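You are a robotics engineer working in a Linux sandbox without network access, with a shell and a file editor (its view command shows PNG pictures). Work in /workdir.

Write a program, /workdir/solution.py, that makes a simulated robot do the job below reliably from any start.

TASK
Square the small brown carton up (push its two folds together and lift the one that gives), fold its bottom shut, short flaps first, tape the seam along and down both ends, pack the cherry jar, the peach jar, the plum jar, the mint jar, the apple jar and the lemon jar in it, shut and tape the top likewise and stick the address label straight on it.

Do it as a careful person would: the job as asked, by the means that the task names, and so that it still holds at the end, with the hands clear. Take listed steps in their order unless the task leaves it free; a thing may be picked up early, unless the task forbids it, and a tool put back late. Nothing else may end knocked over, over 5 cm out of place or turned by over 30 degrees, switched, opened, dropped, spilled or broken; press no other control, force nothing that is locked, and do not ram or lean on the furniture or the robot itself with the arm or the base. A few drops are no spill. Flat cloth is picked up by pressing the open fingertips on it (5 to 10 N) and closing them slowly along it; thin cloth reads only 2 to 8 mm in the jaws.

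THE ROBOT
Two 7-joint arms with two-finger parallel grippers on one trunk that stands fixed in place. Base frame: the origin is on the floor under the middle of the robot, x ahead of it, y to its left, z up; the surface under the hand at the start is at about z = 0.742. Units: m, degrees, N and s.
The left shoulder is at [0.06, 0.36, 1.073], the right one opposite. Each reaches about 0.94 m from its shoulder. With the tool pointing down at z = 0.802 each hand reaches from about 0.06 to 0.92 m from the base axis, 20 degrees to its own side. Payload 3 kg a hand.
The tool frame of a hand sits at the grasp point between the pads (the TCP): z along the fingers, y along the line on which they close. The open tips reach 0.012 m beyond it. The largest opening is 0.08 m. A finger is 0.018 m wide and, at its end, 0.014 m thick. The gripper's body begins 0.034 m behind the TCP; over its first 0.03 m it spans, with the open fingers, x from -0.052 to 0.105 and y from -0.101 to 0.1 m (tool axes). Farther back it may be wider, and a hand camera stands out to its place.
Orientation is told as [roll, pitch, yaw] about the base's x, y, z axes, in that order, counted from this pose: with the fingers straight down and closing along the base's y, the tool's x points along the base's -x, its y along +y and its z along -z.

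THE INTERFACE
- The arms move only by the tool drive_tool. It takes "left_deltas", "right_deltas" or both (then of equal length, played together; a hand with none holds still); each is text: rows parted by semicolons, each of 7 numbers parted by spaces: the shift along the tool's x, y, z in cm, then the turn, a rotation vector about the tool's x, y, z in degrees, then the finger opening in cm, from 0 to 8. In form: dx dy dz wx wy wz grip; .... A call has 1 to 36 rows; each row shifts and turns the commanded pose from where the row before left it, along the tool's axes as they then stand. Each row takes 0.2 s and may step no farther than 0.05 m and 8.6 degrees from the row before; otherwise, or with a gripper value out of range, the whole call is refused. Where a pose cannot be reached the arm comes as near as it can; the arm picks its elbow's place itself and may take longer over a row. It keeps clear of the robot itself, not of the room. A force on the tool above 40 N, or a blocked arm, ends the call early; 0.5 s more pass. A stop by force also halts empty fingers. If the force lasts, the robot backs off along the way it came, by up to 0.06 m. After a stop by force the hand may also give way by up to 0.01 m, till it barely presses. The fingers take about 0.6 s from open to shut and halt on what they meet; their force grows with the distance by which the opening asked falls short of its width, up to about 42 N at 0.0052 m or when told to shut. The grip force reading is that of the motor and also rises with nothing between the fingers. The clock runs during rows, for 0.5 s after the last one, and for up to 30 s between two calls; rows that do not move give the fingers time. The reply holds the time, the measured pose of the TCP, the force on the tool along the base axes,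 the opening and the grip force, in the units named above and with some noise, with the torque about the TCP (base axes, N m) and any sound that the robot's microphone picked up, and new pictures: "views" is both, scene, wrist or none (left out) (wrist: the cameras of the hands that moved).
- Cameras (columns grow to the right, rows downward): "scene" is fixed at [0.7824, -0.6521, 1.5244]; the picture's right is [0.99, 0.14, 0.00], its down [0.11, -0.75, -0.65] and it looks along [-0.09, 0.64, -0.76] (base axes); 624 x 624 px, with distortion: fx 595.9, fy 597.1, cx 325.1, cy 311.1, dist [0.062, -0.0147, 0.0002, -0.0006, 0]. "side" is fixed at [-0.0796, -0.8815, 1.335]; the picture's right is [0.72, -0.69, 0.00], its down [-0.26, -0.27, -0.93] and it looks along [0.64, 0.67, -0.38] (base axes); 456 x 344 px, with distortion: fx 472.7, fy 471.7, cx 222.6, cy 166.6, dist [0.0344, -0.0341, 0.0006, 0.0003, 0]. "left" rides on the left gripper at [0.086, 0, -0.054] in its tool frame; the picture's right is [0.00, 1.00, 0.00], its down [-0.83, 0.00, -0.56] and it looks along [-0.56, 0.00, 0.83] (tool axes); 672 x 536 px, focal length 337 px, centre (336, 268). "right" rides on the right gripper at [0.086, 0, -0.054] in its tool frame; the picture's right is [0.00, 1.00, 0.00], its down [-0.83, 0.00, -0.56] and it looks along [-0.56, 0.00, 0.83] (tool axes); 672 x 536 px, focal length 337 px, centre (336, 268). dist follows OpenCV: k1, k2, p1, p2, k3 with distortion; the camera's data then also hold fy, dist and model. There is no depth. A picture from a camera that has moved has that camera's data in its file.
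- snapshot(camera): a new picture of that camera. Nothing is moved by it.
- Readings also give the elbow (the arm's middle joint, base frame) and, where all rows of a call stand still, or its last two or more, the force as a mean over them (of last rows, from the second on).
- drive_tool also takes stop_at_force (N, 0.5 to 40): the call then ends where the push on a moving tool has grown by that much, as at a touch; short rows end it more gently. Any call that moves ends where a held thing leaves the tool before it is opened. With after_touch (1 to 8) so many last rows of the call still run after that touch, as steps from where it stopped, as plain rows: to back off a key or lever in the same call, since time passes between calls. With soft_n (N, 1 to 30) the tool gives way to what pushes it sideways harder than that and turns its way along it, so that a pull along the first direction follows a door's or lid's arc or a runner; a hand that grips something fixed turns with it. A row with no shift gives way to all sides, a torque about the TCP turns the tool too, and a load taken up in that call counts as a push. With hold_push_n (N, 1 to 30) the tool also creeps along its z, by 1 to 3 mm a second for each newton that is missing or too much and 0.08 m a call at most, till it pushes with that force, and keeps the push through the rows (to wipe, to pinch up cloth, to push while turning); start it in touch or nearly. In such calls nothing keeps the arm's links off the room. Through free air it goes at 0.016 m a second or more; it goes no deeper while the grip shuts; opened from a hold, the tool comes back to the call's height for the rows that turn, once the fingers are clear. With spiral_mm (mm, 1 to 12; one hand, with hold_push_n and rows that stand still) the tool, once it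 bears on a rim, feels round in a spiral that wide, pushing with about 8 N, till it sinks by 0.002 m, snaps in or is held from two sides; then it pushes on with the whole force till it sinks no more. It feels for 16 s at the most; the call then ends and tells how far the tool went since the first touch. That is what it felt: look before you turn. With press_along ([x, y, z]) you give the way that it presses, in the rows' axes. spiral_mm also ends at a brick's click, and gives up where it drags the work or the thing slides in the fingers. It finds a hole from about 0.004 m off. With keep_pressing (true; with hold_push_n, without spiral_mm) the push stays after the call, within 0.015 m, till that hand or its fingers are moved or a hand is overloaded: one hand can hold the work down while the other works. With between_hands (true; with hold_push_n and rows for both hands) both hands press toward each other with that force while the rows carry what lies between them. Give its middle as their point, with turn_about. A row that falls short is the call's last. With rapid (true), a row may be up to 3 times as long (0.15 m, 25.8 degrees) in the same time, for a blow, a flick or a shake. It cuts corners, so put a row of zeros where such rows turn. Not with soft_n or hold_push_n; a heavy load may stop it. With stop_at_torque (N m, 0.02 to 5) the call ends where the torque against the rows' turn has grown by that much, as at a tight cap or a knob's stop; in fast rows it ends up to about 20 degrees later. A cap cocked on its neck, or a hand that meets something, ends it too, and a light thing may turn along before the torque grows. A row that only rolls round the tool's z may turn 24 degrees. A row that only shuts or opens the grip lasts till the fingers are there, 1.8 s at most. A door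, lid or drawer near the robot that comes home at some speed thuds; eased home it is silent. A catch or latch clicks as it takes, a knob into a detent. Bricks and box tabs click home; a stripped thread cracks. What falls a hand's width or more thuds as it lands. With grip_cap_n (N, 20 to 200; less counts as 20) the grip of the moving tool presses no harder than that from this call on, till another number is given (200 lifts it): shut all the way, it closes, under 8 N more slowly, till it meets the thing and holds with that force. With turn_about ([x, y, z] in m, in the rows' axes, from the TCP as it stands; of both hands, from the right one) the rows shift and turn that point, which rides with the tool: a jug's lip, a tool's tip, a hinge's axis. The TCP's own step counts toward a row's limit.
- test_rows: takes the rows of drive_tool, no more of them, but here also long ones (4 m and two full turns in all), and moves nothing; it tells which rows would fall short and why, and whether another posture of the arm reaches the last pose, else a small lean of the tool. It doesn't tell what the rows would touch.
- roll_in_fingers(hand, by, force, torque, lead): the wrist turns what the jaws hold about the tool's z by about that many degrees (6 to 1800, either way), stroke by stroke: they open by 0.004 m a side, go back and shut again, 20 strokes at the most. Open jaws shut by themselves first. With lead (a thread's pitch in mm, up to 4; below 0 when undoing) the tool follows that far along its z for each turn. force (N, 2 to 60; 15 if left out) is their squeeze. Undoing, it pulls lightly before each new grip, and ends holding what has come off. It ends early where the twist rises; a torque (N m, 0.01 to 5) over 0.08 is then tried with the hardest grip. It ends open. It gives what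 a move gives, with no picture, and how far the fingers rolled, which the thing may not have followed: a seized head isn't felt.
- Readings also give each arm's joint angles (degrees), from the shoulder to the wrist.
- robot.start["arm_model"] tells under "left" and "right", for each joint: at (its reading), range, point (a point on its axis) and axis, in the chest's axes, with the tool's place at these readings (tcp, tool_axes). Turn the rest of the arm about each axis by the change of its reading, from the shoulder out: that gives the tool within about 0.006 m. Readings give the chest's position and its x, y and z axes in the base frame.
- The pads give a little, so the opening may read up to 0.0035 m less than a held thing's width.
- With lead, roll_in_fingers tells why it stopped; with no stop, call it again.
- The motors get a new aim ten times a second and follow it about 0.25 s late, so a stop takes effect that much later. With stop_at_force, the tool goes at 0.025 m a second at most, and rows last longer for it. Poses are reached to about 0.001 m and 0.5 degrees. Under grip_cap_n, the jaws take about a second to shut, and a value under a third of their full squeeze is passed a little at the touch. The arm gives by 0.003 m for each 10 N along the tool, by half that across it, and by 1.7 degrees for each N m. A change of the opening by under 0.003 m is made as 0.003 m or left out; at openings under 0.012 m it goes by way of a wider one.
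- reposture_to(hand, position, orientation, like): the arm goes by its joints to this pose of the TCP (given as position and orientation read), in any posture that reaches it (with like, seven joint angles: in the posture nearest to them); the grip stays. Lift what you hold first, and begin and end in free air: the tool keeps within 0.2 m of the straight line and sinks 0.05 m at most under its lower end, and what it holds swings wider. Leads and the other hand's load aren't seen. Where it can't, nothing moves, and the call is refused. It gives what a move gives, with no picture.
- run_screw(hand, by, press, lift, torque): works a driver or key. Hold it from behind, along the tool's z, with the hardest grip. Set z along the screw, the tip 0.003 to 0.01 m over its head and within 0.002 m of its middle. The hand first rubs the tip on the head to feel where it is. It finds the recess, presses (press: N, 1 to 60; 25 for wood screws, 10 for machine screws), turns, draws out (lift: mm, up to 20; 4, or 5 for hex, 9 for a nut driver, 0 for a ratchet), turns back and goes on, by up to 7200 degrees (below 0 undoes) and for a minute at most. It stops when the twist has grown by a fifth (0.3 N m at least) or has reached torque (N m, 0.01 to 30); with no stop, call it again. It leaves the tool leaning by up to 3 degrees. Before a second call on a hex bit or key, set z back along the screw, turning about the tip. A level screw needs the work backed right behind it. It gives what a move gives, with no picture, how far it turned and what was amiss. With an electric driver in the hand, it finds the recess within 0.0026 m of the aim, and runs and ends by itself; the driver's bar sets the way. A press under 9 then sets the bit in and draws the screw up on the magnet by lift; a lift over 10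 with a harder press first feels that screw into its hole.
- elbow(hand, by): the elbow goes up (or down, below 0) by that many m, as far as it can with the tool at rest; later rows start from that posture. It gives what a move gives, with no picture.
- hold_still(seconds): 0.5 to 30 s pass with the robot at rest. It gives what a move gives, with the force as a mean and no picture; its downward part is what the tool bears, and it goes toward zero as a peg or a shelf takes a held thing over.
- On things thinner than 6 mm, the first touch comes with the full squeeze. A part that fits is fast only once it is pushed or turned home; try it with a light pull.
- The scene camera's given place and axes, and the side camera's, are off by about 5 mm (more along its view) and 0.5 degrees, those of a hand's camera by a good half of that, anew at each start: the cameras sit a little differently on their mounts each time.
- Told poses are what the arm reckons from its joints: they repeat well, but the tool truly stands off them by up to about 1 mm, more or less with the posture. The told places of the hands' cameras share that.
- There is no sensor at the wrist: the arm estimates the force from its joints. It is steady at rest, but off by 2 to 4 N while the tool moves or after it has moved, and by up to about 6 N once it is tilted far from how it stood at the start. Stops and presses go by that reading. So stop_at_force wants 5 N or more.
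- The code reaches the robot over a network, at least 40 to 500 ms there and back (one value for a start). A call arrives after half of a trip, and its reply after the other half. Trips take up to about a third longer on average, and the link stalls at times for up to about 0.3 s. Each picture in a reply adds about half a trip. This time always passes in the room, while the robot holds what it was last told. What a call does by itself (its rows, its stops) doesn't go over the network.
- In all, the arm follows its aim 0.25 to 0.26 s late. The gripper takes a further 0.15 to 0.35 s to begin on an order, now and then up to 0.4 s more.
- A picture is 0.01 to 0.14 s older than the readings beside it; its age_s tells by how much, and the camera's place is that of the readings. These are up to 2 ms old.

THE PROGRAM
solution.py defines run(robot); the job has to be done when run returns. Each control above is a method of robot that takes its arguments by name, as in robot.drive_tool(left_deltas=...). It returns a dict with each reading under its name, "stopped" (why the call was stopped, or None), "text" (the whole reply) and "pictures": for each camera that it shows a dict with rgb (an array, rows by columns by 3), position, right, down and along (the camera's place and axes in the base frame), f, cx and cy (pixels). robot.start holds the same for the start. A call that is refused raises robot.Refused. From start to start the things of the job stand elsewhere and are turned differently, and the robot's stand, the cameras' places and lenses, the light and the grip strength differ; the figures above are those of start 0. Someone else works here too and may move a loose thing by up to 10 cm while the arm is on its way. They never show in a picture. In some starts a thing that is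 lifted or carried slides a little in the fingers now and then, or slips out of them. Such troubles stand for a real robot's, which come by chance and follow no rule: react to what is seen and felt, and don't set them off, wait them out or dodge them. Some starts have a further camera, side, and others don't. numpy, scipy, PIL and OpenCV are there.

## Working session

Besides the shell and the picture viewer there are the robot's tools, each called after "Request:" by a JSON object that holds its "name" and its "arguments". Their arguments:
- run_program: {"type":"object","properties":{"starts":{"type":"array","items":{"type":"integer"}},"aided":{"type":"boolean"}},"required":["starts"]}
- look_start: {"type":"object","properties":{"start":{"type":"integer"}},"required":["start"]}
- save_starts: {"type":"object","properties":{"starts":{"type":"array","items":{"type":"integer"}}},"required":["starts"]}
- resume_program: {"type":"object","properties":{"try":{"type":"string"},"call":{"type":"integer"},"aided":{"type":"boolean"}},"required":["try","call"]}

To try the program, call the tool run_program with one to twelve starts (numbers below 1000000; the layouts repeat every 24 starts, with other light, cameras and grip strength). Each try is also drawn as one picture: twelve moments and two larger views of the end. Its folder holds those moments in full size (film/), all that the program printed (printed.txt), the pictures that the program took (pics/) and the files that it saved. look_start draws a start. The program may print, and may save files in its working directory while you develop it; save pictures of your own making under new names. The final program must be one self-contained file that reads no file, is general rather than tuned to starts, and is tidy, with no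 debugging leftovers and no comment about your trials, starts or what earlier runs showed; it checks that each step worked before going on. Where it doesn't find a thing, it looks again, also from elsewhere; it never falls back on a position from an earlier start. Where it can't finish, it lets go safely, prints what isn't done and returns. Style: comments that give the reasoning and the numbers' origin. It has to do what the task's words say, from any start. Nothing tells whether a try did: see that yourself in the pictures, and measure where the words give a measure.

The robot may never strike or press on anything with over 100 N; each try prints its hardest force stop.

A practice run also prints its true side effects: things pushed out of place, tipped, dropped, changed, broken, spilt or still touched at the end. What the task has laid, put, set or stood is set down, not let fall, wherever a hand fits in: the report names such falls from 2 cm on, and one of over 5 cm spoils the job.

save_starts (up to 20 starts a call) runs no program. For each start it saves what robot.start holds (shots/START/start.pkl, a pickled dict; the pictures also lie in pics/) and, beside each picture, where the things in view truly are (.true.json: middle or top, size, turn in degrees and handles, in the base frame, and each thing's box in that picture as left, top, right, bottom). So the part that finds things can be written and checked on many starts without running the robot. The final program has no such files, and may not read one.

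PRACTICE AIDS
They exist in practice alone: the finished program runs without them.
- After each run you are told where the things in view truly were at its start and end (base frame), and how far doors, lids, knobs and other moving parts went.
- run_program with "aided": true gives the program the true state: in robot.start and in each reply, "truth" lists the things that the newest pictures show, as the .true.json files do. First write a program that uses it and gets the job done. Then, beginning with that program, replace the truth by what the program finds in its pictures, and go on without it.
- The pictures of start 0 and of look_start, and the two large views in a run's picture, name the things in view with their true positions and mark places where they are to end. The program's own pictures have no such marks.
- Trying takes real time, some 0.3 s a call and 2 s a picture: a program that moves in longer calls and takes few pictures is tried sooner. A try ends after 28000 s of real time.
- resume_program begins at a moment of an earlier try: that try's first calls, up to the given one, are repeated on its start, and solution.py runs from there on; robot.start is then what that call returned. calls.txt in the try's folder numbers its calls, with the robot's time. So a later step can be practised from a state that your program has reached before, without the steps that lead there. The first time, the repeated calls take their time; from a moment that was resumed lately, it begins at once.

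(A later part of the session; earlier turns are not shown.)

```bash
cd /workdir && cat src/b_see.py src/d_room.py
```

```text
# ---------------------------------------------------------------- seeing

class View:
    """A hand camera's picture. Pixels that show the robot's hands are NaN."""

    def __init__(self, hand, picture, hiding, mount):
        self.hand, self.focal = hand, picture["f"]
        self.centre = vec(picture["cx"], picture["cy"])
        self.told_place = np.array(picture["position"], float)
        self.told_axes = np.column_stack([picture["right"], picture["down"], picture["along"]])
        self.remount(mount)
        self.rgb = picture["rgb"].astype(np.float32)
        hidden = np.zeros(self.rgb.shape[:2], np.uint8)
        for corners in hiding:
            corners = corners[(corners - self.place) @ self.axes[:, 2] > 0.02]
            if len(corners) > 2:
                cv2.fillConvexPoly(hidden, cv2.convexHull(self.pixels(corners).astype(np.int32)), 1)
        self.rgb[hidden > 0] = np.nan

    def remount(self, mount):
        """mount: how the camera truly sits against its told place, a shift and a turn in its own axes."""
        self.place = self.told_place + self.told_axes @ mount[:3]
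        self.axes = self.told_axes @ Rotation.from_rotvec(mount[3:], degrees=True).as_matrix()

    def pixels(self, points):
        rays = (points - self.place) @ self.axes
        return self.centre + self.focal * rays[..., :2] / np.maximum(rays[..., 2:], 1e-3)

    def cast(self, pixel, z):
        ray = self.axes @ np.append((pixel - self.centre) / self.focal, 1.0)
        return self.place + ray * (z - self.place[2]) / ray[2]

    def colours(self, points):
        """The colours seen at a two-dimensional array of points."""
        uv = np.clip(self.pixels(points), -9, 9999).astype(np.float32)
        return cv2.remap(self.rgb, uv, None, cv2.INTER_LINEAR, borderValue=(np.nan,) * 3)


def level_grid(middle, reach, z, step):
    xs, ys = (np.arange(c - r, c + r, step) for c, r in zip(middle, np.broadcast_to(reach, 2)))
    return np.stack([*np.meshgrid(xs, ys, indexing="ij"), np.full((len(xs), len(ys)), z)], -1)


def circle(radius, count):
    angles = np.arange(count) * 360 / count
    return radius * np.column_stack([cos(angles), sin(angles), 0 * angles])


# Each of these rises where the named thing begins, whatever the exposure and the colour cast.

def cardness(rgb):
    """Card is brighter and yellower than wood, and yellower than glare."""
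    return (2 * rgb[..., 1] - 0.7 * rgb[..., 0] - rgb[..., 2]) / 60


def redness(rgb):
    return 4 * (rgb[..., 0] + rgb[..., 2] - 2 * rgb[..., 1]) / (rgb.sum(-1) + 60)


def greyness(rgb):
    """Grey paper against reddish wood."""
    return (2 * rgb[..., 1] - 1.4 * rgb[..., 0]) / 60


def whiteness(rgb):
    return rgb.min(-1) / 100


def edge(start, end, count=20):
    """Points along a straight edge with their outward direction, for an outline run anticlockwise."""
    start, end = np.array(start, float), np.array(end, float)
    shares = (np.arange(count) + 1) / (count + 1)
    outward = np.cross(end - start, Z)
    return np.array([(start + (end - start) * s, outward / norm(outward)) for s in shares])


def search_outline(views, outline, feature, z, middle, reach, headings, step=0.003):
    """The pose (x, y, heading) near the middle at which the outline best follows the pictures' edges."""
    half = int(norm(outline[:, 0, :2]).max() / step) + 2
    grid = level_grid(middle, np.add(reach, half * step), z, step)
    layers, scores = np.round(outline[:, 0, 2] / 0.015), [0] * len(headings)
    for layer in set(layers):  # the pictures are laid on each height that the outline has
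        part = outline[layers == layer]
        slopes = np.zeros((2, *grid.shape[:2]), np.float32)
        for view in views:
            level = cv2.GaussianBlur(feature(view.colours(grid + part[:, 0, 2].mean() * Z)), (0, 0), 1.2)
            slope = np.nan_to_num(np.gradient(level))
            # Saturated, so that a long faint edge counts for more than a short glaring one.
            slopes += slope / (np.hypot(*slope) + 0.05)
        for (index, heading), axis in product(enumerate(headings), range(2)):
            points, outward = (part @ turn(Z, heading).T).transpose(1, 0, 2)
            kernel = np.zeros((2 * half + 1,) * 2, np.float32)
            np.add.at(kernel, tuple(np.round(points[:, :2] / step).astype(int).T + half), -outward[:, axis])
            scores[index] += cv2.filter2D(slopes[axis], -1, kernel)[half:-half, half:-half]
    index, i, j = np.unravel_index(np.argmax(scores), np.shape(scores))
    return vec(*grid[i + half, j + half, :2], headings[index])


def fit_outline(views, shape, feature, z, guess, spread):
    """Moves an outline onto the nearest edges in the pictures.

    guess holds x, y, heading and then the arguments of shape; spread is how far each may be off.
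    Returns the fitted values and the share of the visible outline that lies on an edge.
    """
    def placed(values):
        frame, outline = Frame(*values[:3], z), shape(*values[3:])
        return frame.world(outline[:, 0]), outline[:, 1] @ frame.axes.T

    guess, spread = np.array(guess, float), np.array(spread, float)
    values, share = guess, 0.0
    for reach in (0.012, 0.006, 0.004):
        points, outward = placed(values)
        offsets = np.arange(-reach - 0.002, reach + 0.00201, 0.0005)
        sideways = np.cross(Z, outward)
        found, visible = [], 0
        for view in views:
            lines = points[:, None] + outward[:, None] * offsets[:, None]
            level = sum(feature(view.colours(lines + sideways[:, None] * s)) for s in (-0.002, 0, 0.002)) / 3
            level = cv2.blur(np.nan_to_num(level, nan=1e4), (3, 1))
            fall = level[:, :-6] - level[:, 6:]  # over 3 mm, which spans a blurred edge
            seen = level.max(1) < 100
            peak = (fall * (1 - 0.4 * (offsets[3:-3] / reach) ** 2)).argmax(1)
            usable = seen & (fall.max(1) > 0.08)
            pixel = view.pixels(points + outward * offsets[3:-3][peak, None])
            tangent = view.pixels(points + sideways * 0.001) - view.pixels(points)
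            across = tangent[:, ::-1] * (1, -1) / norm(tangent)[:, None]
            # Scaled so that the misses come out in metres at the thing.
            across *= ((points - view.place) @ view.axes[:, 2] / view.focal)[:, None]
            found.append((view, usable, pixel, across))
            visible += seen.sum()

        def misses(trial):
            moved = placed(trial)[0]
            return np.concatenate([((v.pixels(moved) - p) * a).sum(1)[u] for v, u, p, a in found])

        def cost(trial):
            return np.append(misses(trial) / (reach / 6), (trial - guess) / spread)

        values = least_squares(cost, values, loss="cauchy", x_scale=spread, max_nfev=15).x
        # An outline that is mostly hidden cannot reach a good share.
        share = (abs(misses(values)) < 0.002).sum() / max(visible, 0.45 * len(points))
    return values, share


def ring_depth(view, middles, radius=LID_RING):
    """How much darker than the white on both sides the ring is, in blue, at 24 places round each middle."""
    blue = [view.colours(middles[:, None] + circle(radius + d, 24))[..., 2] for d in (-0.003, 0, 0.0026)]
    return (blue[0] + blue[2]) / 2 - blue[1], np.minimum(blue[0], blue[2]) - blue[1]


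def find_lids(view, middle, reach, z=TABLE + JAR_H):
    """Upright jars in one picture: a list of (pixel of the lid's middle, its ring's tint)."""
    step = 0.0015
    grid = level_grid(middle, reach, z, step)
    blue = view.colours(grid)[..., 2]

    def shifted(offset):
        shift = np.float32([[1, 0, -offset[1] / step], [0, 1, -offset[0] / step]])
        return cv2.warpAffine(blue, shift, blue.shape[::-1], borderValue=np.nan)

    # A lid is a white disc with a dark ring, brighter than what lies round it.
    score = 0
    for way in circle(1.0, 16):
        inner, ring, outer, beyond = (shifted(way * r) for r in (0.011, LID_RING, 0.0172, 0.025))
        score = score + np.tanh(((inner + outer) / 2 - ring) / 8) + 0.6 * np.tanh((inner - beyond) / 25)
    score = np.nan_to_num(score / 16)
    lids = []
    while score.max() > 0.8 and len(lids) < 12:
        i, j = np.unravel_index(score.argmax(), score.shape)
        score[max(i - 20, 0):i + 21, max(j - 20, 0):j + 21] = 0
        near = level_grid(grid[i, j, :2], 0.0024, z, 0.0002).reshape(-1, 3)
        depth, clear = ring_depth(view, near)
        k = np.nan_to_num(np.sqrt(np.maximum(depth, 0)).mean(1)).argmax()
        white, ring = (view.colours(near[k] + circle(r, 24)[None])[0] for r in (0.0105, LID_RING))
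        white = np.percentile(white, 70, 0)
        ringed = (clear[k] > -2).mean() > 0.55 and (depth[k] > 2).mean() > 0.8
        if ringed and white.min() > max(70, 0.68 * white.max()) and depth[k].mean() > 5:
            lids.append((view.pixels(near[k]), 1 - np.median(ring, 0) / white))
    return lids


# Direction of the light that each lid's ring takes away (red, green, blue), in the task's order.
JAR_TINTS = {"cherry": (0.36, 0.67, 0.65), "peach": (0.14, 0.40, 0.91), "plum": (0.53, 0.63, 0.57),
             "mint": (0.60, 0.33, 0.72), "apple": (0.42, 0.59, 0.69), "lemon": (0.09, 0.17, 0.98)}


def gather_lids(views, middle, reach):
    """Groups the lids of several pictures by place: one list of (view, pixel, tint) for each jar."""
    groups = []
    for view in views:
        for pixel, tint in find_lids(view, middle, reach):
            place = view.cast(pixel, TABLE + JAR_H)
            same = [group for group in groups if norm(lid_place(group) - place) < 0.02]
            if same:
                same[0].append((view, pixel, tint))
            else:
                groups.append([(view, pixel, tint)])
    return groups


def lid_place(group):
    places = np.array([view.cast(pixel, TABLE + JAR_H) for view, pixel, _ in group])
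    ranges = norm(places - [view.place for view, _, _ in group])
    return np.average(places, 0, ranges ** -4)  # near, steep views are much the better ones


def name_jars(groups, names, places=None):
    """Gives each name the group whose ring has the best fitting tint, and which is near its old place."""
    if not groups or not names:
        return {}
    tints = np.array([sum(tint for _, _, tint in group) for group in groups])
    cost = norm((tints / norm(tints)[:, None])[None] - np.array([JAR_TINTS[name] for name in names])[:, None])
    cost += [0.5 / len(group) for group in groups]  # a lid that one picture alone shows may be none
    if places:
        cost += [[norm(lid_place(group) - places[name]) > 0.13 for group in groups] for name in names]
    return {names[row]: groups[column] for row, column in zip(*linear_sum_assignment(cost))}


def fit_mounts(groups):
    """How each hand camera truly sits: a lid must come out at the same place from every side."""
    spread = np.repeat([0.002, 0.25], 3)  # the told mounts are off by about 3 mm and 0.3 degrees in all

    def cost(values):
        mounts = dict(zip(HANDS, values.reshape(2, 6) * spread))
        misses = []
        for group in groups:
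            for view, _, _ in group:
                view.remount(mounts[view.hand])
            place = lid_place(group)
            misses += [(view.pixels(place) - pixel) / 0.5 for view, pixel, _ in group]
        return np.concatenate([values, *misses])

    values = least_squares(cost, np.zeros(12), loss="soft_l1", f_scale=2.0).x
    return dict(zip(HANDS, values.reshape(2, 6) * spread))


# The flat carton's frame has its origin midway between the folds, with the bottom flaps toward -a.
FOLD = 0.18                            # from there to each fold
FLAT_DEPTH = WALL_H / 2 + FLAP + 0.0005  # and to the long flaps' edges


def lying_outline(angle=2.0):
    """The upper layer of the lying carton, opened by this angle: a level long wall and a sloping short one."""
    a, n = FLAT_DEPTH, FOLD - CARD
    short = a - np.interp(angle, [2, 10], [0, 0.0035])  # when flat, the longer flap shows from underneath
    low, high = 0.004, 0.0045 + 2 * HALF_W * sin(angle)
    right = -n + 2 * HALF_W * (1 - cos(angle))
    ridge = right + 2 * HALF_L - 0.008
    return np.vstack([edge((a, n, low), (-a, n, low), 30), edge((-a, right, high), (a, right, high), 30),
                      edge((-a, ridge, high), (-a, right, high)), edge((a, right, high), (a, ridge, high)),
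                      edge((-short, n, low), (-short, ridge, high), 14), edge((short, ridge, high), (short, n, low), 14)])


def top_outline(left=90.0, right=90.0, skew=0.0):
    """The long flaps of a standing carton, about their creases. 90 is shut, 0 upright, -90 spread out."""
    edges = []
    for side, angle in ((1, left), (-1, right)):
        crease = vec(side * HALF_W * sin(skew), side * HALF_W * cos(skew), 0)
        rim = crease + FLAP * vec(0, -side * sin(angle), cos(angle))
        inner, outer = (rim, crease + side * Y * CARD / 2) if angle > 0 else (crease, rim)
        end = side * X * (HALF_L - CARD / 2)
        corners = [inner + end, outer + end, outer - end, inner - end]
        edges += [edge(corners[i], corners[i + 1], count=count) for i, count in enumerate((12, 24, 12))]
    return np.vstack(edges)


# The tape gun lies on its side. Its frame has a along the handle and its origin at the handle's mid height.
GUN_Z = TABLE + 0.029
GUN_HUB, GUN_ROLLER, ROLLER_R = vec(0.129, 0.028, 0.026), vec(0.235, -0.032, 0), 0.0115


def gun_outline(half_width=0.012):
    """The red parts. The handle is tall, so it looks wider from the side."""
    ways, w = circle(1.0, 30), half_width
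    return np.vstack([edge((-0.055, -w, 0), (0.045, -w, 0), count=16), edge((0.045, w, 0), (-0.055, w, 0), count=16),
                      edge((-0.058, w, 0.006), (-0.058, -w, 0.006), count=10),
                      np.stack([GUN_HUB + 0.036 * ways, ways], 1)])


def label_outline():
    corners = [(a * LABEL_L / 2, n * LABEL_W / 2, 0) for a, n in ((1, -1), (1, 1), (-1, 1), (-1, -1))]
    return np.vstack([edge(corners[i - 1], corners[i], count=15) for i in range(4)])


# The leaflet leans back on a stand. Its frame has its origin at the middle of its foot.
LEAFLET_HALF, LEAFLET_SLOPE = 0.21, 0.63


def leaflet_outline():
    w, top = LEAFLET_HALF, vec(LEAFLET_SLOPE, 0, 1) * 0.025
    return np.vstack([edge((0, w, 0), (0, -w, 0), 60), edge((0, -w, 0), top - w * Y, 12), edge(top + w * Y, (0, w, 0), 12)])


def table_edges(views, middle):
    """x of the table's front edge and y of its right and left ends, found outward from the y middle."""
    step = 0.002
    grid = level_grid((0.65, middle), (0.2, 0.75), TABLE, step)
    rgb = np.array([view.colours(grid) for view in views])
    wood = np.nanmax((rgb[..., 0] - rgb[..., 2]) / (rgb[..., 0] + rgb[..., 2] + 20), 0)  # one view is free of glare
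    # The wall and the next table are not brown; things on the table hide only part of a line across it.
    brown = np.nanpercentile(wood[len(wood) // 3:], 60, 0)
    plain = np.flatnonzero(cv2.blur(np.nan_to_num(brown), (1, 9))[:, 0] < 0.6 * np.nanmedian(brown))
    ys = grid[0, :, 1]
    right = max(ys[plain][ys[plain] < middle - 0.3], default=ys[0])
    left = min(ys[plain][ys[plain] > middle + 0.3], default=ys[-1])
    # The floor is wooden too, but darker.
    light = np.log(rgb.sum(-1) + 30)[:, :, (ys > right) & (ys < left)]
    rise = np.nan_to_num(np.nanmedian(light[:, 4:] - light[:, :-4], (0, 2)))
    return grid[rise.argmax() + 2, 0, 0], right, left


def locate(views, shape, feature, z, near, reach, swing, extra=(), extra_spread=()):
    """A thing within reach and swing of the pose near: its Frame, its shape's values, the fit's share."""
    headings = near[2] + np.arange(-swing, swing + 0.1, 3)
    rough = search_outline(views, shape(*extra), feature, z, near[:2], reach, headings)
    values, share = fit_outline(views, shape, feature, z, [*rough, *extra], [0.01, 0.01, 4, *extra_spread])
    return Frame(*values[:3], z), values[3:], share


# ---------------------------------------------------------------- what stands where

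TRANSIT = TABLE + 0.19  # the TCP's height on its way: above the upright carton's open flaps
JAR_OPEN = 6.4          # 9 mm to spare on each side of a jar
PARK_GRIP = -0.008      # the TCP over the lid when a jar is set aside,
PACK_GRIP = 0.004       # and when it is packed: the hand's body must stay above the carton's rim


def outside(frame, along, across, points):
    """The level distance of points from a rectangle in a frame."""
    local = frame.local(points)[..., :2]
    low, high = np.transpose([along, across])
    return norm(np.maximum(0, np.maximum(low - local, local - high)))


def upright_grip(place, yaw, lean, grip):
    """Leaning about the line on which the fingers close keeps the pads upright on a jar."""
    return Pose(place, turn(Z, yaw) @ down(pitch=-lean), grip)


class Room:
    """The things on the table as last seen, and the room that they leave for the hands."""

    def __init__(self):
        self.jars = {}  # the middles of the lids, for the jars that stand on the table
        self.gun = self.label = self.leaflet = None
        self.front = self.right = self.wall = None

    def clearance(self, points, but=()):
        """The least distance from points to the wall, the leaflet, the gun, the feeder and the jars."""
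        def gap(level, top):
            return np.hypot(level, np.maximum(points[:, 2] - top, 0)).min()

        a, n, h = self.leaflet.local(points).T
        ahead = np.maximum(LEAFLET_SLOPE * h - a, 0) / np.hypot(1, LEAFLET_SLOPE)
        return min(self.wall - points[:, 1].max(), np.hypot(ahead, np.maximum(abs(n) - LEAFLET_HALF, 0)).min(),
                   gap(outside(self.gun, (-0.06, 0.06), (-0.012, 0.012), points), GUN_Z + 0.018),
                   gap(outside(self.gun, (0.06, 0.25), (-0.05, 0.08), points), GUN_Z + 0.028),
                   gap(outside(self.label, (-LABEL_L / 2, 0.086), (-0.06, 0.06), points), LABEL_Z),
                   *(gap(np.maximum(norm((points - lid)[:, :2]) - JAR_R, 0), lid[2])
                     for name, lid in self.jars.items() if name not in but))

    def room_for(self, pose, but=()):
        return self.clearance(pose.world(np.vstack(hand_parts(pose.grip))), but)

    def jar_grip(self, hand, name, lid, heights, leans):
        """The handiest way to stand round a jar, as (yaw, lean, height), or None."""
        best, best_score = None, -np.inf
        for height, lean, twist in product(heights, leans, np.arange(-105, 196, 7.5)):  # as the last joint allows
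            # Beyond 12 mm more room is of no use; then the least twist and lean and the deepest grip win.
            cost = 2e-5 * abs(twist) + 1e-4 * abs(lean) + 0.2 * height
            if 0.012 - cost < best_score:
                continue
            yaw = bearing(hand, lid) - SIDE[hand] * twist
            pose = upright_grip(lid + height * Z, yaw, lean, JAR_OPEN)
            # Close to the robot a hand that leans would line up with its forearm, where the wrist is singular.
            cramped = norm((pose.world(-0.21 * Z) - SHOULDER[hand])[:2]) < 0.45 + 0.004 * abs(lean)
            spare = min(spare_reach(hand, pose), spare_reach(hand, pose.raised_to(TRANSIT)))
            if spare > 0.007 and not cramped:
                free = min(self.room_for(pose, [name]), spare / 2, 0.012)
                if free > 0.003 and free - cost > best_score:
                    best, best_score = (yaw, lean, height), free - cost
        return best

    def notice_jars(self, views, middle, reach, ignore=lambda place: False):
        """Takes the jars' places from new pictures, also of those that were moved. Returns the names seen."""
        seen, strays = {}, []
        for group in gather_lids(views, middle, reach):
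            place = lid_place(group)
            known = [name for name, lid in self.jars.items() if norm(lid - place) < 0.015]
            if known:
                seen[known[0]] = place
            elif not ignore(place):
                strays.append(group)
        missing = [name for name in self.jars if name not in seen]
        for name, group in name_jars(strays, missing, self.jars).items():
            if norm(lid_place(group) - self.jars[name]) < 0.13:  # things are moved by 0.1 m at most
                seen[name] = lid_place(group)
        self.jars.update(seen)
        return list(seen)
```

```bash
cd /workdir && cat src/e_poses.py; sed -n 1,300p src/f_job.py
```

```text
# ---------------------------------------------------------------- the hands on the carton
# A standing carton's frame has a along the seam, away from the robot, and h = 0 at the long flaps' creases.

BOTTOM_UP = TABLE + FLAP + WALL_H + 0.0005  # it stands on its open top flaps
UPRIGHT = TABLE + WALL_H + 0.0025           # it stands on its shut bottom
PINCH = 0.058                               # a flap is pinched this far from its crease
PINCH_TWIST = 15                            # the hand's slant in the flap's plane, which keeps the wrist off its singularity


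def squeeze_poses(flat, angle, push, heights):
    """Both hands at the folds of the lying carton when it is open by angle, each aimed push into it.

    The left fingers, shut, block the left fold with the edge of their tips. The right hand hooks the
    right fold with one finger and lifts it round the lower end of the right wall.
    """
    # The rising left wall passes under the lump on the left hand, which then backs off and serves as its stop.
    back = max(0, 0.04 - 0.055 * cos(angle) / sin(angle))
    # The hook stays a little below the fold, so that it cannot slip over it.
    lift = 0.15 * (sin(angle) - sin(2)) - np.interp(angle, [20, 60, 90], [0, 0.004, 0.006])
    inward = 0.15 * (1 - cos(angle)) - np.interp(angle, [10, 90], [0, 0.003])
    blocker = flat.down(-90, np.interp(angle, [10, 30], [-4, 0]))  # once upright, its camera clears the tape gun
    return {"left": point_at(flat.at(0, FOLD + back - push, heights["left"]), vec(-0.009, 0, TIP), blocker, 0),
            "right": point_at(flat.at(0, inward + push - FOLD, heights["right"] + lift), vec(0, -0.04, TIP),
                              flat.down(0, 15), 8)}


def shear_pose(box, hand, angle, offset, lean, reach=PINCH):
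    """A hand on the long flap of a standing carton whose corners stand at angle, offset along that flap.

    The flap is bent outward by lean, or the two hands would not get past each other.
    """
    side = SIDE[hand]
    crease = box.at(side * HALF_W * cos(angle) + offset, side * HALF_W * sin(angle))
    return Pose(crease + reach * Z, box.down(pitch=PINCH_TWIST), 0).turned(turn(box.along, -side * lean), crease)


def flap_way(outward, angle):
    """Along a flap from its crease, and out of its outer face. At 0 it is upright, at 90 shut."""
    return Z * cos(angle) - outward * sin(angle), outward * cos(angle) + Z * sin(angle)


def on_flap(crease, outward, angle, distance, axes, grip, face=1):
    along, normal = flap_way(outward, angle)
    return touching(crease + along * distance + face * normal * CARD / 2, face * normal, axes, grip)


def splay_pose(box, hand, angle):
    """Shut fingers on the inner face of a long flap."""
    side = SIDE[hand]
    axes = box.down(-90 * side, -side * np.interp(angle, [-40, 10], [0, 15]))
    return on_flap(box.at(0, side * HALF_W), side * box.left, angle, 0.06, axes, 0, face=-1)


def crease_pose(box, skew, hand, angle):
    """Shut fingers on the outer face of a short flap: the left hand on the far one, the right on the near one."""
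    side = SIDE[hand]
    # Off the middle the pushes would skew the carton, so the hands make room for each other by leaning apart.
    if hand == "left":
        axes = box.down(-180, np.interp(angle, [0, 80], [-18, -8]), np.interp(angle, [0, 70], [0, 17]))
    else:
        axes = box.down(0, np.interp(angle, [0, 80], [10, 8]), np.interp(angle, [0, 70], [-10, -15]))
    crease = box.at(side * HALF_L, 0, -0.0035)  # a card lower than the long flaps' creases
    distance = np.interp(angle, [-20, 20, 100], [0.063, 0.055, 0.047])
    return on_flap(crease, side * turn(Z, -skew) @ box.along, angle, distance, axes, 0)


def fold_pose(box, hand, angle):
    """Open fingers on the outer face of a long flap. A flap that is spread far rides on their sides."""
    side, left = SIDE[hand], hand == "left"
    lean = np.interp(angle, [-88, -65, 0, 80], [20, 30, 30, 40 if left else 42])  # less at first: the camera is low
    outward, steep = side * box.left, max(angle, -lean)
    crease = box.at(-0.025 if left else 0.035, side * HALF_W)
    crease = crease + FLAP * (flap_way(outward, angle)[0] - flap_way(outward, steep)[0])
    axes = box.down(-90 * side, -side * lean)
    return on_flap(crease, outward, steep, np.interp(angle, [-30, 20], [0.062, 0.042 if left else 0.05]), axes, 8)


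def rim_pose(box, n, lean):
    """Open fingers on the carton's top, by a long wall, and leaning outward."""
    side = np.sign(n)
    return touching(box.at(0, n, CARD / 2), Z, box.down(-90 * side, -lean * side), 8)


def clamp_pose(hand, middle, heading, roll, push):
    """A level hand whose open fingertips press flat on a long wall, where their pads grip."""
    side, axes = SIDE[hand], turn(Z, heading) @ turn(Y, roll)
    place = middle + axes @ Y * side * (HALF_W + CARD / 2 + TIP - push)
    return Pose(place, axes @ np.column_stack([-Z, side * X, -side * Y]), 4)


GUN_GRIP = 0.05  # along the handle, near the gun's balance point
ROLLER = vec(GUN_ROLLER[0] - GUN_GRIP, -GUN_ROLLER[1], 0)  # in the axes of the hand that holds the gun


def gun_pose(box, a, h, pitch, n=0.0):
    """The left hand with the gun's roller at a place. At pitch 90 the gun points down, at more back to the robot."""
    nose = box.along * cos(pitch) - Z * sin(pitch)
    return point_at(box.at(a, n, h), ROLLER, np.column_stack([nose, np.cross(-box.left, nose), -box.left]), 0)


LABEL_BITE = 0.015  # how far the fingertips reach over the label's end


def label_pose(tip, heading, grip):
    """The right hand, 37 degrees from level and closing up and down, with its fingertips at a place."""
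    return point_at(tip, TIP * Z, turn(Z, heading) @ down(90, 0, 37 - 90), grip)


# ---------------------------------------------------------------- the job

# Survey stations: x, distance to each side, z, yaw (camera outward), roll (outward), pitch.
STATIONS = ((0.70, 0.225, 1.05, 0, 0, 0), (0.68, 0.225, 1.05, 0, 0, 22), (0.70, 0.27, 1.04, 90, 15, 0))
# Where the jars go, in the task's order: a, n, the hand's yaw and lean, and the side to which the jar is
# then pushed. The hand cannot reach the corners, and the middle ones go first, while there is room for it.
SLOTS = ((0, -0.027, -50, 0, 0), (0, 0.027, -50, 0, 0), (0.05, 0.015, 0, 5, 1),
         (0.05, -0.015, 0, 5, 0), (-0.05, -0.015, 180, 5, -1), (-0.05, 0.015, 180, 5, 0))


class Job:
    def __init__(self, robot):
        self.arms, self.room = Arms(robot), Room()
        self.flat, self.angle = None, 2.0  # the lying carton and how far it is open
        self.work = None                   # where it is to stand
        self.box, self.skew = None, 0.0    # the standing carton and how far it is out of square
        self.spread = (-85, -85)           # the angles at which its long flaps rest

    def withdraw(self, *hands):
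        """Up, and back to the hand's own side."""
        for hand in hands:
            self.arms.go(hand, self.arms.aim[hand].raised_to(0.98))
            y = min(self.work.origin[1] + 0.38 * SIDE[hand], self.room.wall - 0.22)
            self.arms.repose(hand, Pose((0.52, y, 1.07), DOWN, 8))

    def flank(self):
        """Both hands over the standing carton's sides, cameras outward. The one nearer its middle goes first."""
        box = self.box
        for hand in sorted(HANDS, key=lambda hand: abs(box.local(self.arms.aim[hand].place)[1])):
            self.arms.repose(hand, Pose(box.at(0, 0.14 * SIDE[hand], 0.16), box.down(-90 * SIDE[hand]), 8))

    # ------------------------------------------------------------ finding things

    def survey(self):
        arms = self.arms
        views = [arms.view(hand, arms.reply["pictures"][hand]) for hand in HANDS]
        # The carton lies where both hands reach; the stations are laid round it.
        middle = locate(views, lying_outline, cardness, TABLE, (0.69, 0.03, 0), (0.12, 0.15), 24)[0].origin[1]
        for shift in (vec(0, 0, 0), vec(-0.06, 0.03, 0.03), vec(0.02, -0.04, -0.03)):
            for x, across, z, yaw, roll, pitch in STATIONS:
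                arms.both(lambda hand: [Pose(shift + (x, middle - 0.02 + SIDE[hand] * across, z),
                                             down(-SIDE[hand] * yaw, SIDE[hand] * roll, pitch), 8)], wait=1)
                views += arms.look(*HANDS)
            missing = self.read_room(views, middle)
            if not missing:
                return self.choose_work_place()
            views = views[-2 * len(STATIONS):]
        raise Trouble("not found: " + ", ".join(missing))

    def read_room(self, views, middle):
        """Finds everything in the survey's pictures and returns what is missing."""
        room = self.room
        lids = name_jars(gather_lids(views, (0.76, middle), (0.25, 0.55)), list(JAR_TINTS))
        self.arms.mounts = fit_mounts([group for group in lids.values() if len(group) > 1])
        for view in views:
            view.remount(self.arms.mounts[view.hand])
        room.jars = {name: lid_place(group) for name, group in lids.items()}
        shares = {}
        self.flat, _, shares["carton"] = locate(views, lying_outline, cardness, TABLE, (0.69, middle, 0), 0.13, 24)
        room.gun, _, shares["tape gun"] = locate(views, gun_outline, redness, GUN_Z, (0.7, middle + 0.35, 0), 0.16, 36,
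                                                 [0.012], [0.003])
        room.label, _, shares["label"] = locate(views, label_outline, whiteness, LABEL_Z, (0.78, middle - 0.36, 0), 0.19, 42)
        room.leaflet, _, shares["leaflet"] = locate(views, leaflet_outline, greyness, TABLE, (0.87, middle, 0), (0.06, 0.1), 6)
        room.front, right, room.wall = table_edges(views, middle)
        room.right = min(right, room.label.origin[1] - 0.06)  # the feeder stands on the table
        return [name for name, share in shares.items() if share < 0.35] + [
            name + " jar" for name in JAR_TINTS if len(lids.get(name, ())) < 2]

    def choose_work_place(self):
        """At the table's edge and turned by 20 degrees, both arms get round the carton, the gun too.

        Of those places it takes the one nearest the middle that leaves the hands clear of gun and feeder.
        """
        def merit(box):
            poses = [fold_pose(box, hand, -88) + 0.025 * SIDE[hand] * box.left for hand in HANDS]
            poses += [clamp_pose(hand, box.at(-0.068, 0, 0.05), box.heading, 0, -0.025) for hand in HANDS]
            poses += [fold_pose(box, "right", 90), rim_pose(box, -0.068, 38),
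                      clamp_pose("right", box.origin + (0.07, 0, 0.084), 10, 90, -0.01)]
            free = min(self.room.room_for(pose, self.room.jars) for pose in poses)
            return min(free, 0.015) - 0.02 * abs(box.origin[1] - 0.02)

        self.work = max((Frame(self.room.front + 0.068, y, 20, UPRIGHT) for y in np.arange(-0.01, 0.131, 0.01)), key=merit)

    def find_lying(self, views, angle, spread):
        flat, (angle,), share = locate(views, lying_outline, cardness, TABLE, self.flat.pose, 0.12, 18, [angle], [spread])
        if share > 0.4:
            self.flat, self.angle = flat, angle
        return share > 0.4

    def look_at_lying(self, angle, spread):
        """Both cameras look in from above the folds."""
        arms = self.arms
        for shift in (0, -0.05, 0.04):
            flat = self.flat
            arms.together({hand: [arms.aim[hand].raised_to(0.93)] for hand in HANDS})
            arms.together({"left": [Pose(flat.at(shift, 0.15, 0.24), flat.down(-90), 8)],
                           "right": [Pose(flat.at(shift, -0.17, 0.24), flat.down(0, 15), 8)]}, wait=1)
            views = arms.look(*HANDS)
            self.room.notice_jars(views, flat.origin[:2], (0.22, 0.42))
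            if self.find_lying(views, angle, spread):
                return
        raise Trouble("the lying carton is not to be seen")

    def find_box(self, views, flaps):
        """Fits the standing carton, its long flaps at about these angles. Returns their angles, or None."""
        skew, spread = (0, 0.1) if min(flaps) > 60 else (self.skew, 3)  # shut flaps hold it square
        box, (*angles, skew), share = locate(views, top_outline, cardness, self.box.origin[2], self.box.pose, 0.12, 15,
                                             [*flaps, skew], [8, 8, spread])
        if share < 0.4:
            return None
        self.box, self.skew = box, skew
        return angles

    def look_at_box(self, flaps, hands=HANDS):
        """The hands' cameras look in from both sides."""
        for a, h in ((0, 0.15), (-0.04, 0.2), (0.04, 0.18)):
            box = self.box
            self.arms.together({hand: [Pose(box.at(a, 0.13 * SIDE[hand], h), box.down(-90 * SIDE[hand]), 8)]
                                for hand in hands}, wait=1)
            angles = self.find_box(self.arms.look(*hands), flaps)
            if angles:
                return angles
        raise Trouble("the standing carton is not to be seen")

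    # ------------------------------------------------------------ jars

    def hand_for(self, name):
        return "left" if self.room.jars[name][1] > self.work.origin[1] else "right"

    def keep_out(self):
        """Where the carton or the hands will come down to a jar's height."""
        zones = [(self.work, (-0.165, 0.165), (-0.09, 0.09)), (self.work, (-0.115, 0.125), (-0.16, 0.16)),
                 (self.work, (-0.09, -0.045), (-0.195, 0.195)),  # the cameras, when the carton is turned over
                 (self.room.gun, (GUN_GRIP - 0.02, GUN_GRIP + 0.02), (-0.055, 0.055))]
        if self.box is None:
            zones += [(self.flat, (-FLAT_DEPTH, FLAT_DEPTH), (-FOLD, FOLD)), (self.flat, (-0.101, 0.101), (0, FOLD + 0.08)),
                      (self.flat, (-0.025, 0.025), (-FOLD - 0.1, FOLD + 0.165))]
        return zones

    def in_the_way(self, lid, margin=0.006):
        return any(outside(*zone, lid) < JAR_R + margin for zone in self.keep_out())

    def packable(self, hand, name, lid):
        return all(self.room.jar_grip(hand, name, lid, [PACK_GRIP], [lean]) for lean in (0, 5))

    def clear_the_table(self):
        """Sets aside the jars that are in the way, and those that an upright hand cannot take. Near ones go first."""
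        for _ in range(2 * len(JAR_TINTS)):
            jars = self.room.jars
            due = [name for name, lid in jars.items()
                   if self.in_the_way(lid) or not self.packable(self.hand_for(name), name, lid)]
            if not due:
                return
            name = min(due, key=lambda name: jars[name][0])
            hand = self.hand_for(name)
            if self.arms.aim[other(hand)].place[2] < 1.0:
                self.withdraw(other(hand))
            self.set_aside(hand, name)
        raise Trouble("the jars cannot be cleared away")

    def free_spot(self, hand, name, lean, height):
        """The nearest free place to the table's front on the hand's side, with the yaw to set a jar down there."""
        room, side = self.room, SIDE[hand]
        spots = [vec(x, y, TABLE + JAR_H) for x in np.arange(room.front + 0.045, 0.82, 0.01)
                 for y in np.arange(room.right + 0.04, room.wall - 0.1, 0.01) if side * (y - self.work.origin[1]) > 0]
        spots.sort(key=lambda spot: spot[0] + 0.4 * side * spot[1])
        for space in (0.022, 0.012):
            for spot in spots:
                foot = spot + circle(JAR_R, 12) - JAR_H * Z
                if self.in_the_way(spot, 0.012) or room.clearance(foot, [name]) < space:
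                    continue
                grip = room.jar_grip(hand, name, spot, [height], [lean])
                if grip and self.packable(hand, name, spot):
                    return spot, grip[0]
        raise Trouble(f"no room for the {name} jar")

    def swing_to(self, hand, place, yaw, lean, **options):
        """Moves an upright hand, turning it the way round that its last joint allows."""
        start = self.arms.aim[hand]
        goal = upright_grip(place, yaw, lean, start.grip)
        twist = yaw_of(hand, goal) - yaw_of(hand, start)
        halfway = Pose((start.place + goal.place) / 2, turn(Z, -twist / 2) @ goal.axes, start.grip)
        self.arms.go(hand, *([halfway] if abs(twist) > 90 else []), goal, **options)

    def take_jar(self, hand, name, heights, leans):
        """Looks at the jar from close above, grips it and lifts it. Returns the grip's lean and height."""
        arms, room = self.arms, self.room
        arms.go(hand, arms.aim[hand].raised_to(TRANSIT).opened(JAR_OPEN))
        hover = 0.06
        for _ in range(7):
            lid = room.jars[name]
            grip = room.jar_grip(hand, name, lid, heights, leans)
            if not grip:
                raise Trouble(f"no way to grip the {name} jar")
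            yaw, lean, height = grip
            self.swing_to(hand, vec(*lid[:2], TRANSIT), yaw, lean)
            arms.go(hand, upright_grip(lid + hover * Z, yaw, lean, JAR_OPEN), step=0.03, wait=1)
            seen = room.notice_jars(arms.look(hand), lid[:2], 0.14, self.in_carton)
            moved = norm(room.jars[name] - lid) > 0.008
            if name in seen and hover < 0.1 and not moved:
                pose = upright_grip(room.jars[name] + height * Z, yaw, lean, JAR_OPEN)
                arms.go(hand, pose.raised_to(lid[2] + 0.025), pose, step=0.012, wait=1)
                arms.set_grip(hand, 0, grip_cap_n=200)
                with suppress(Slipped):
                    if self.holds_jar(hand):
                        arms.go(hand, arms.aim[hand] + 0.02 * Z, step=0.01)
                    if self.holds_jar(hand):
                        return lean, height
                arms.set_grip(hand, JAR_OPEN)
                arms.go(hand, pose + 0.05 * Z, step=0.012)
            hover = 0.06 if name in seen else min(hover + 0.08, 0.25)  # from higher up it sees more
            arms.go(hand, arms.aim[hand].raised_to(TRANSIT))
        raise Trouble(f"the {name} jar cannot be picked up")

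    def holds_jar(self, hand):
        return abs(self.arms.opening(hand) - 2 * JAR_R) < 0.006

    def in_carton(self, place):
        return self.box is not None and outside(self.box, (-HALF_L, HALF_L), (-HALF_W, HALF_W), place) == 0

    def set_aside(self, hand, name):
        arms = self.arms
        lean, height = self.take_jar(hand, name, (PARK_GRIP, PACK_GRIP), sorted(range(-32, 33, 4), key=abs))
        spot, yaw = self.free_spot(hand, name, lean, height)
        carry = LABEL_Z + 0.015 + JAR_H + height  # the jar's foot passes over the feeder
        arms.go(hand, arms.aim[hand].raised_to(carry), step=0.03)
        self.swing_to(hand, vec(*spot[:2], carry), yaw, lean, step=0.03)
        pose = upright_grip(spot + height * Z, yaw, lean, 0)
        arms.go(hand, pose + 0.02 * Z, step=0.02)
        arms.go(hand, pose, step=0.005, wait=1)
        arms.set_grip(hand, JAR_OPEN)
        arms.go(hand, arms.aim[hand].raised_to(TRANSIT), step=0.025)
        self.room.jars[name] = spot

    # ------------------------------------------------------------ squaring up

    def square_up(self):
        """Pushes the folds together and lifts the right one, whose hinge lies higher, till the walls stand upright."""
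        # The fingers' edges are set at the two hinges; a carton that stays flat is tried a little higher or lower.
        for left, right in ((0.0034, 0.0095), (0.0027, 0.0085), (0.0042, 0.0105), (0.0027, 0.0105)):
            for _ in range(3):
                self.clear_the_table()
                self.look_at_lying(self.angle, 0.1 if self.angle < 5 else 6)
                if not any(map(self.in_the_way, self.room.jars.values())):
                    break
            if self.open_by_folds({"left": left, "right": right}):
                self.look_at_lying(30, 6)
                if self.angle > 18:
                    return
        raise Trouble("the carton stays flat")

    def open_by_folds(self, heights):
        arms, flat = self.arms, self.flat

        def follow(angles, push, **options):
            poses = [squeeze_poses(flat, angle, push(angle), heights) for angle in angles]
            arms.both(lambda hand: [pose[hand] for pose in poses], wait=1, **options)

        beside = squeeze_poses(flat, 2, -0.015, heights)
        arms.both(lambda hand: [beside[hand].raised_to(0.9), beside[hand] + 0.015 * Z], step=0.03)
        follow([2], lambda angle: -0.015, step=0.004)
        follow([2], lambda angle: 0.012, step=0.004)  # about 22 N

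        def push(angle):
            return np.interp(angle, [8, 20, 40], [0.012, 0.006, 0.002])

        follow(range(4, 35, 2), push, step=0.01)
        # If the walls have risen, the folds are now 0.345 m apart; a carton that lifts like a plank keeps its 0.36.
        span = norm(arms.reading("left").world(vec(-0.009, 0, TIP)) - arms.reading("right").world(vec(0, -0.04, TIP)))
        opened = span < 0.351
        if opened:
            follow(range(36, 93, 2), push, step=0.01)
            follow(range(92, 19, -3), lambda angle: push(angle) - 0.008, step=0.02)
        else:
            follow(range(32, 1, -3), push, step=0.01)
        arms.both(lambda hand: [arms.aim[hand] + 0.02 * SIDE[hand] * flat.left + 0.005 * Z], step=0.006)
        arms.both(lambda hand: [arms.aim[hand].raised_to(0.93)], step=0.03)
        return opened

    def stand_bottom_up(self):
        """Stands the carton on its top flaps and opens it past square, since its creases spring back by 48 degrees."""
        arms, flat = self.arms, self.flat
        self.withdraw("right")
        # The upper wall's bottom flap is pinched in line with the carton's balance point.
        offset = -HALF_W * cos(self.angle)
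        crease = flat.at(-WALL_H / 2, FOLD - HALF_L + offset, 0.0055 + 2 * HALF_W * sin(self.angle))

        def carrying(place, dip, grip=0):
            return Pose(place, flat.down(-90, PINCH_TWIST, dip - 90), grip)

        # The hand dips by 25 degrees to keep its body off the table. The carton gives way by 6 mm as the flap bends up.
        pinch = carrying(crease + (PINCH - 0.006) * (Z * sin(20) - flat.along * cos(20)), 25, 8)
        ready = pinch - 0.05 * flat.along
        arms.repose("left", carrying(ready.place + 0.14 * Z, 90))
        arms.go("left", carrying(ready.place + 0.1 * Z, 50, 8), ready + 0.03 * Z, ready)
        arms.go("left", pinch, step=0.015, wait=1)
        self.pinch_flap("left")
```

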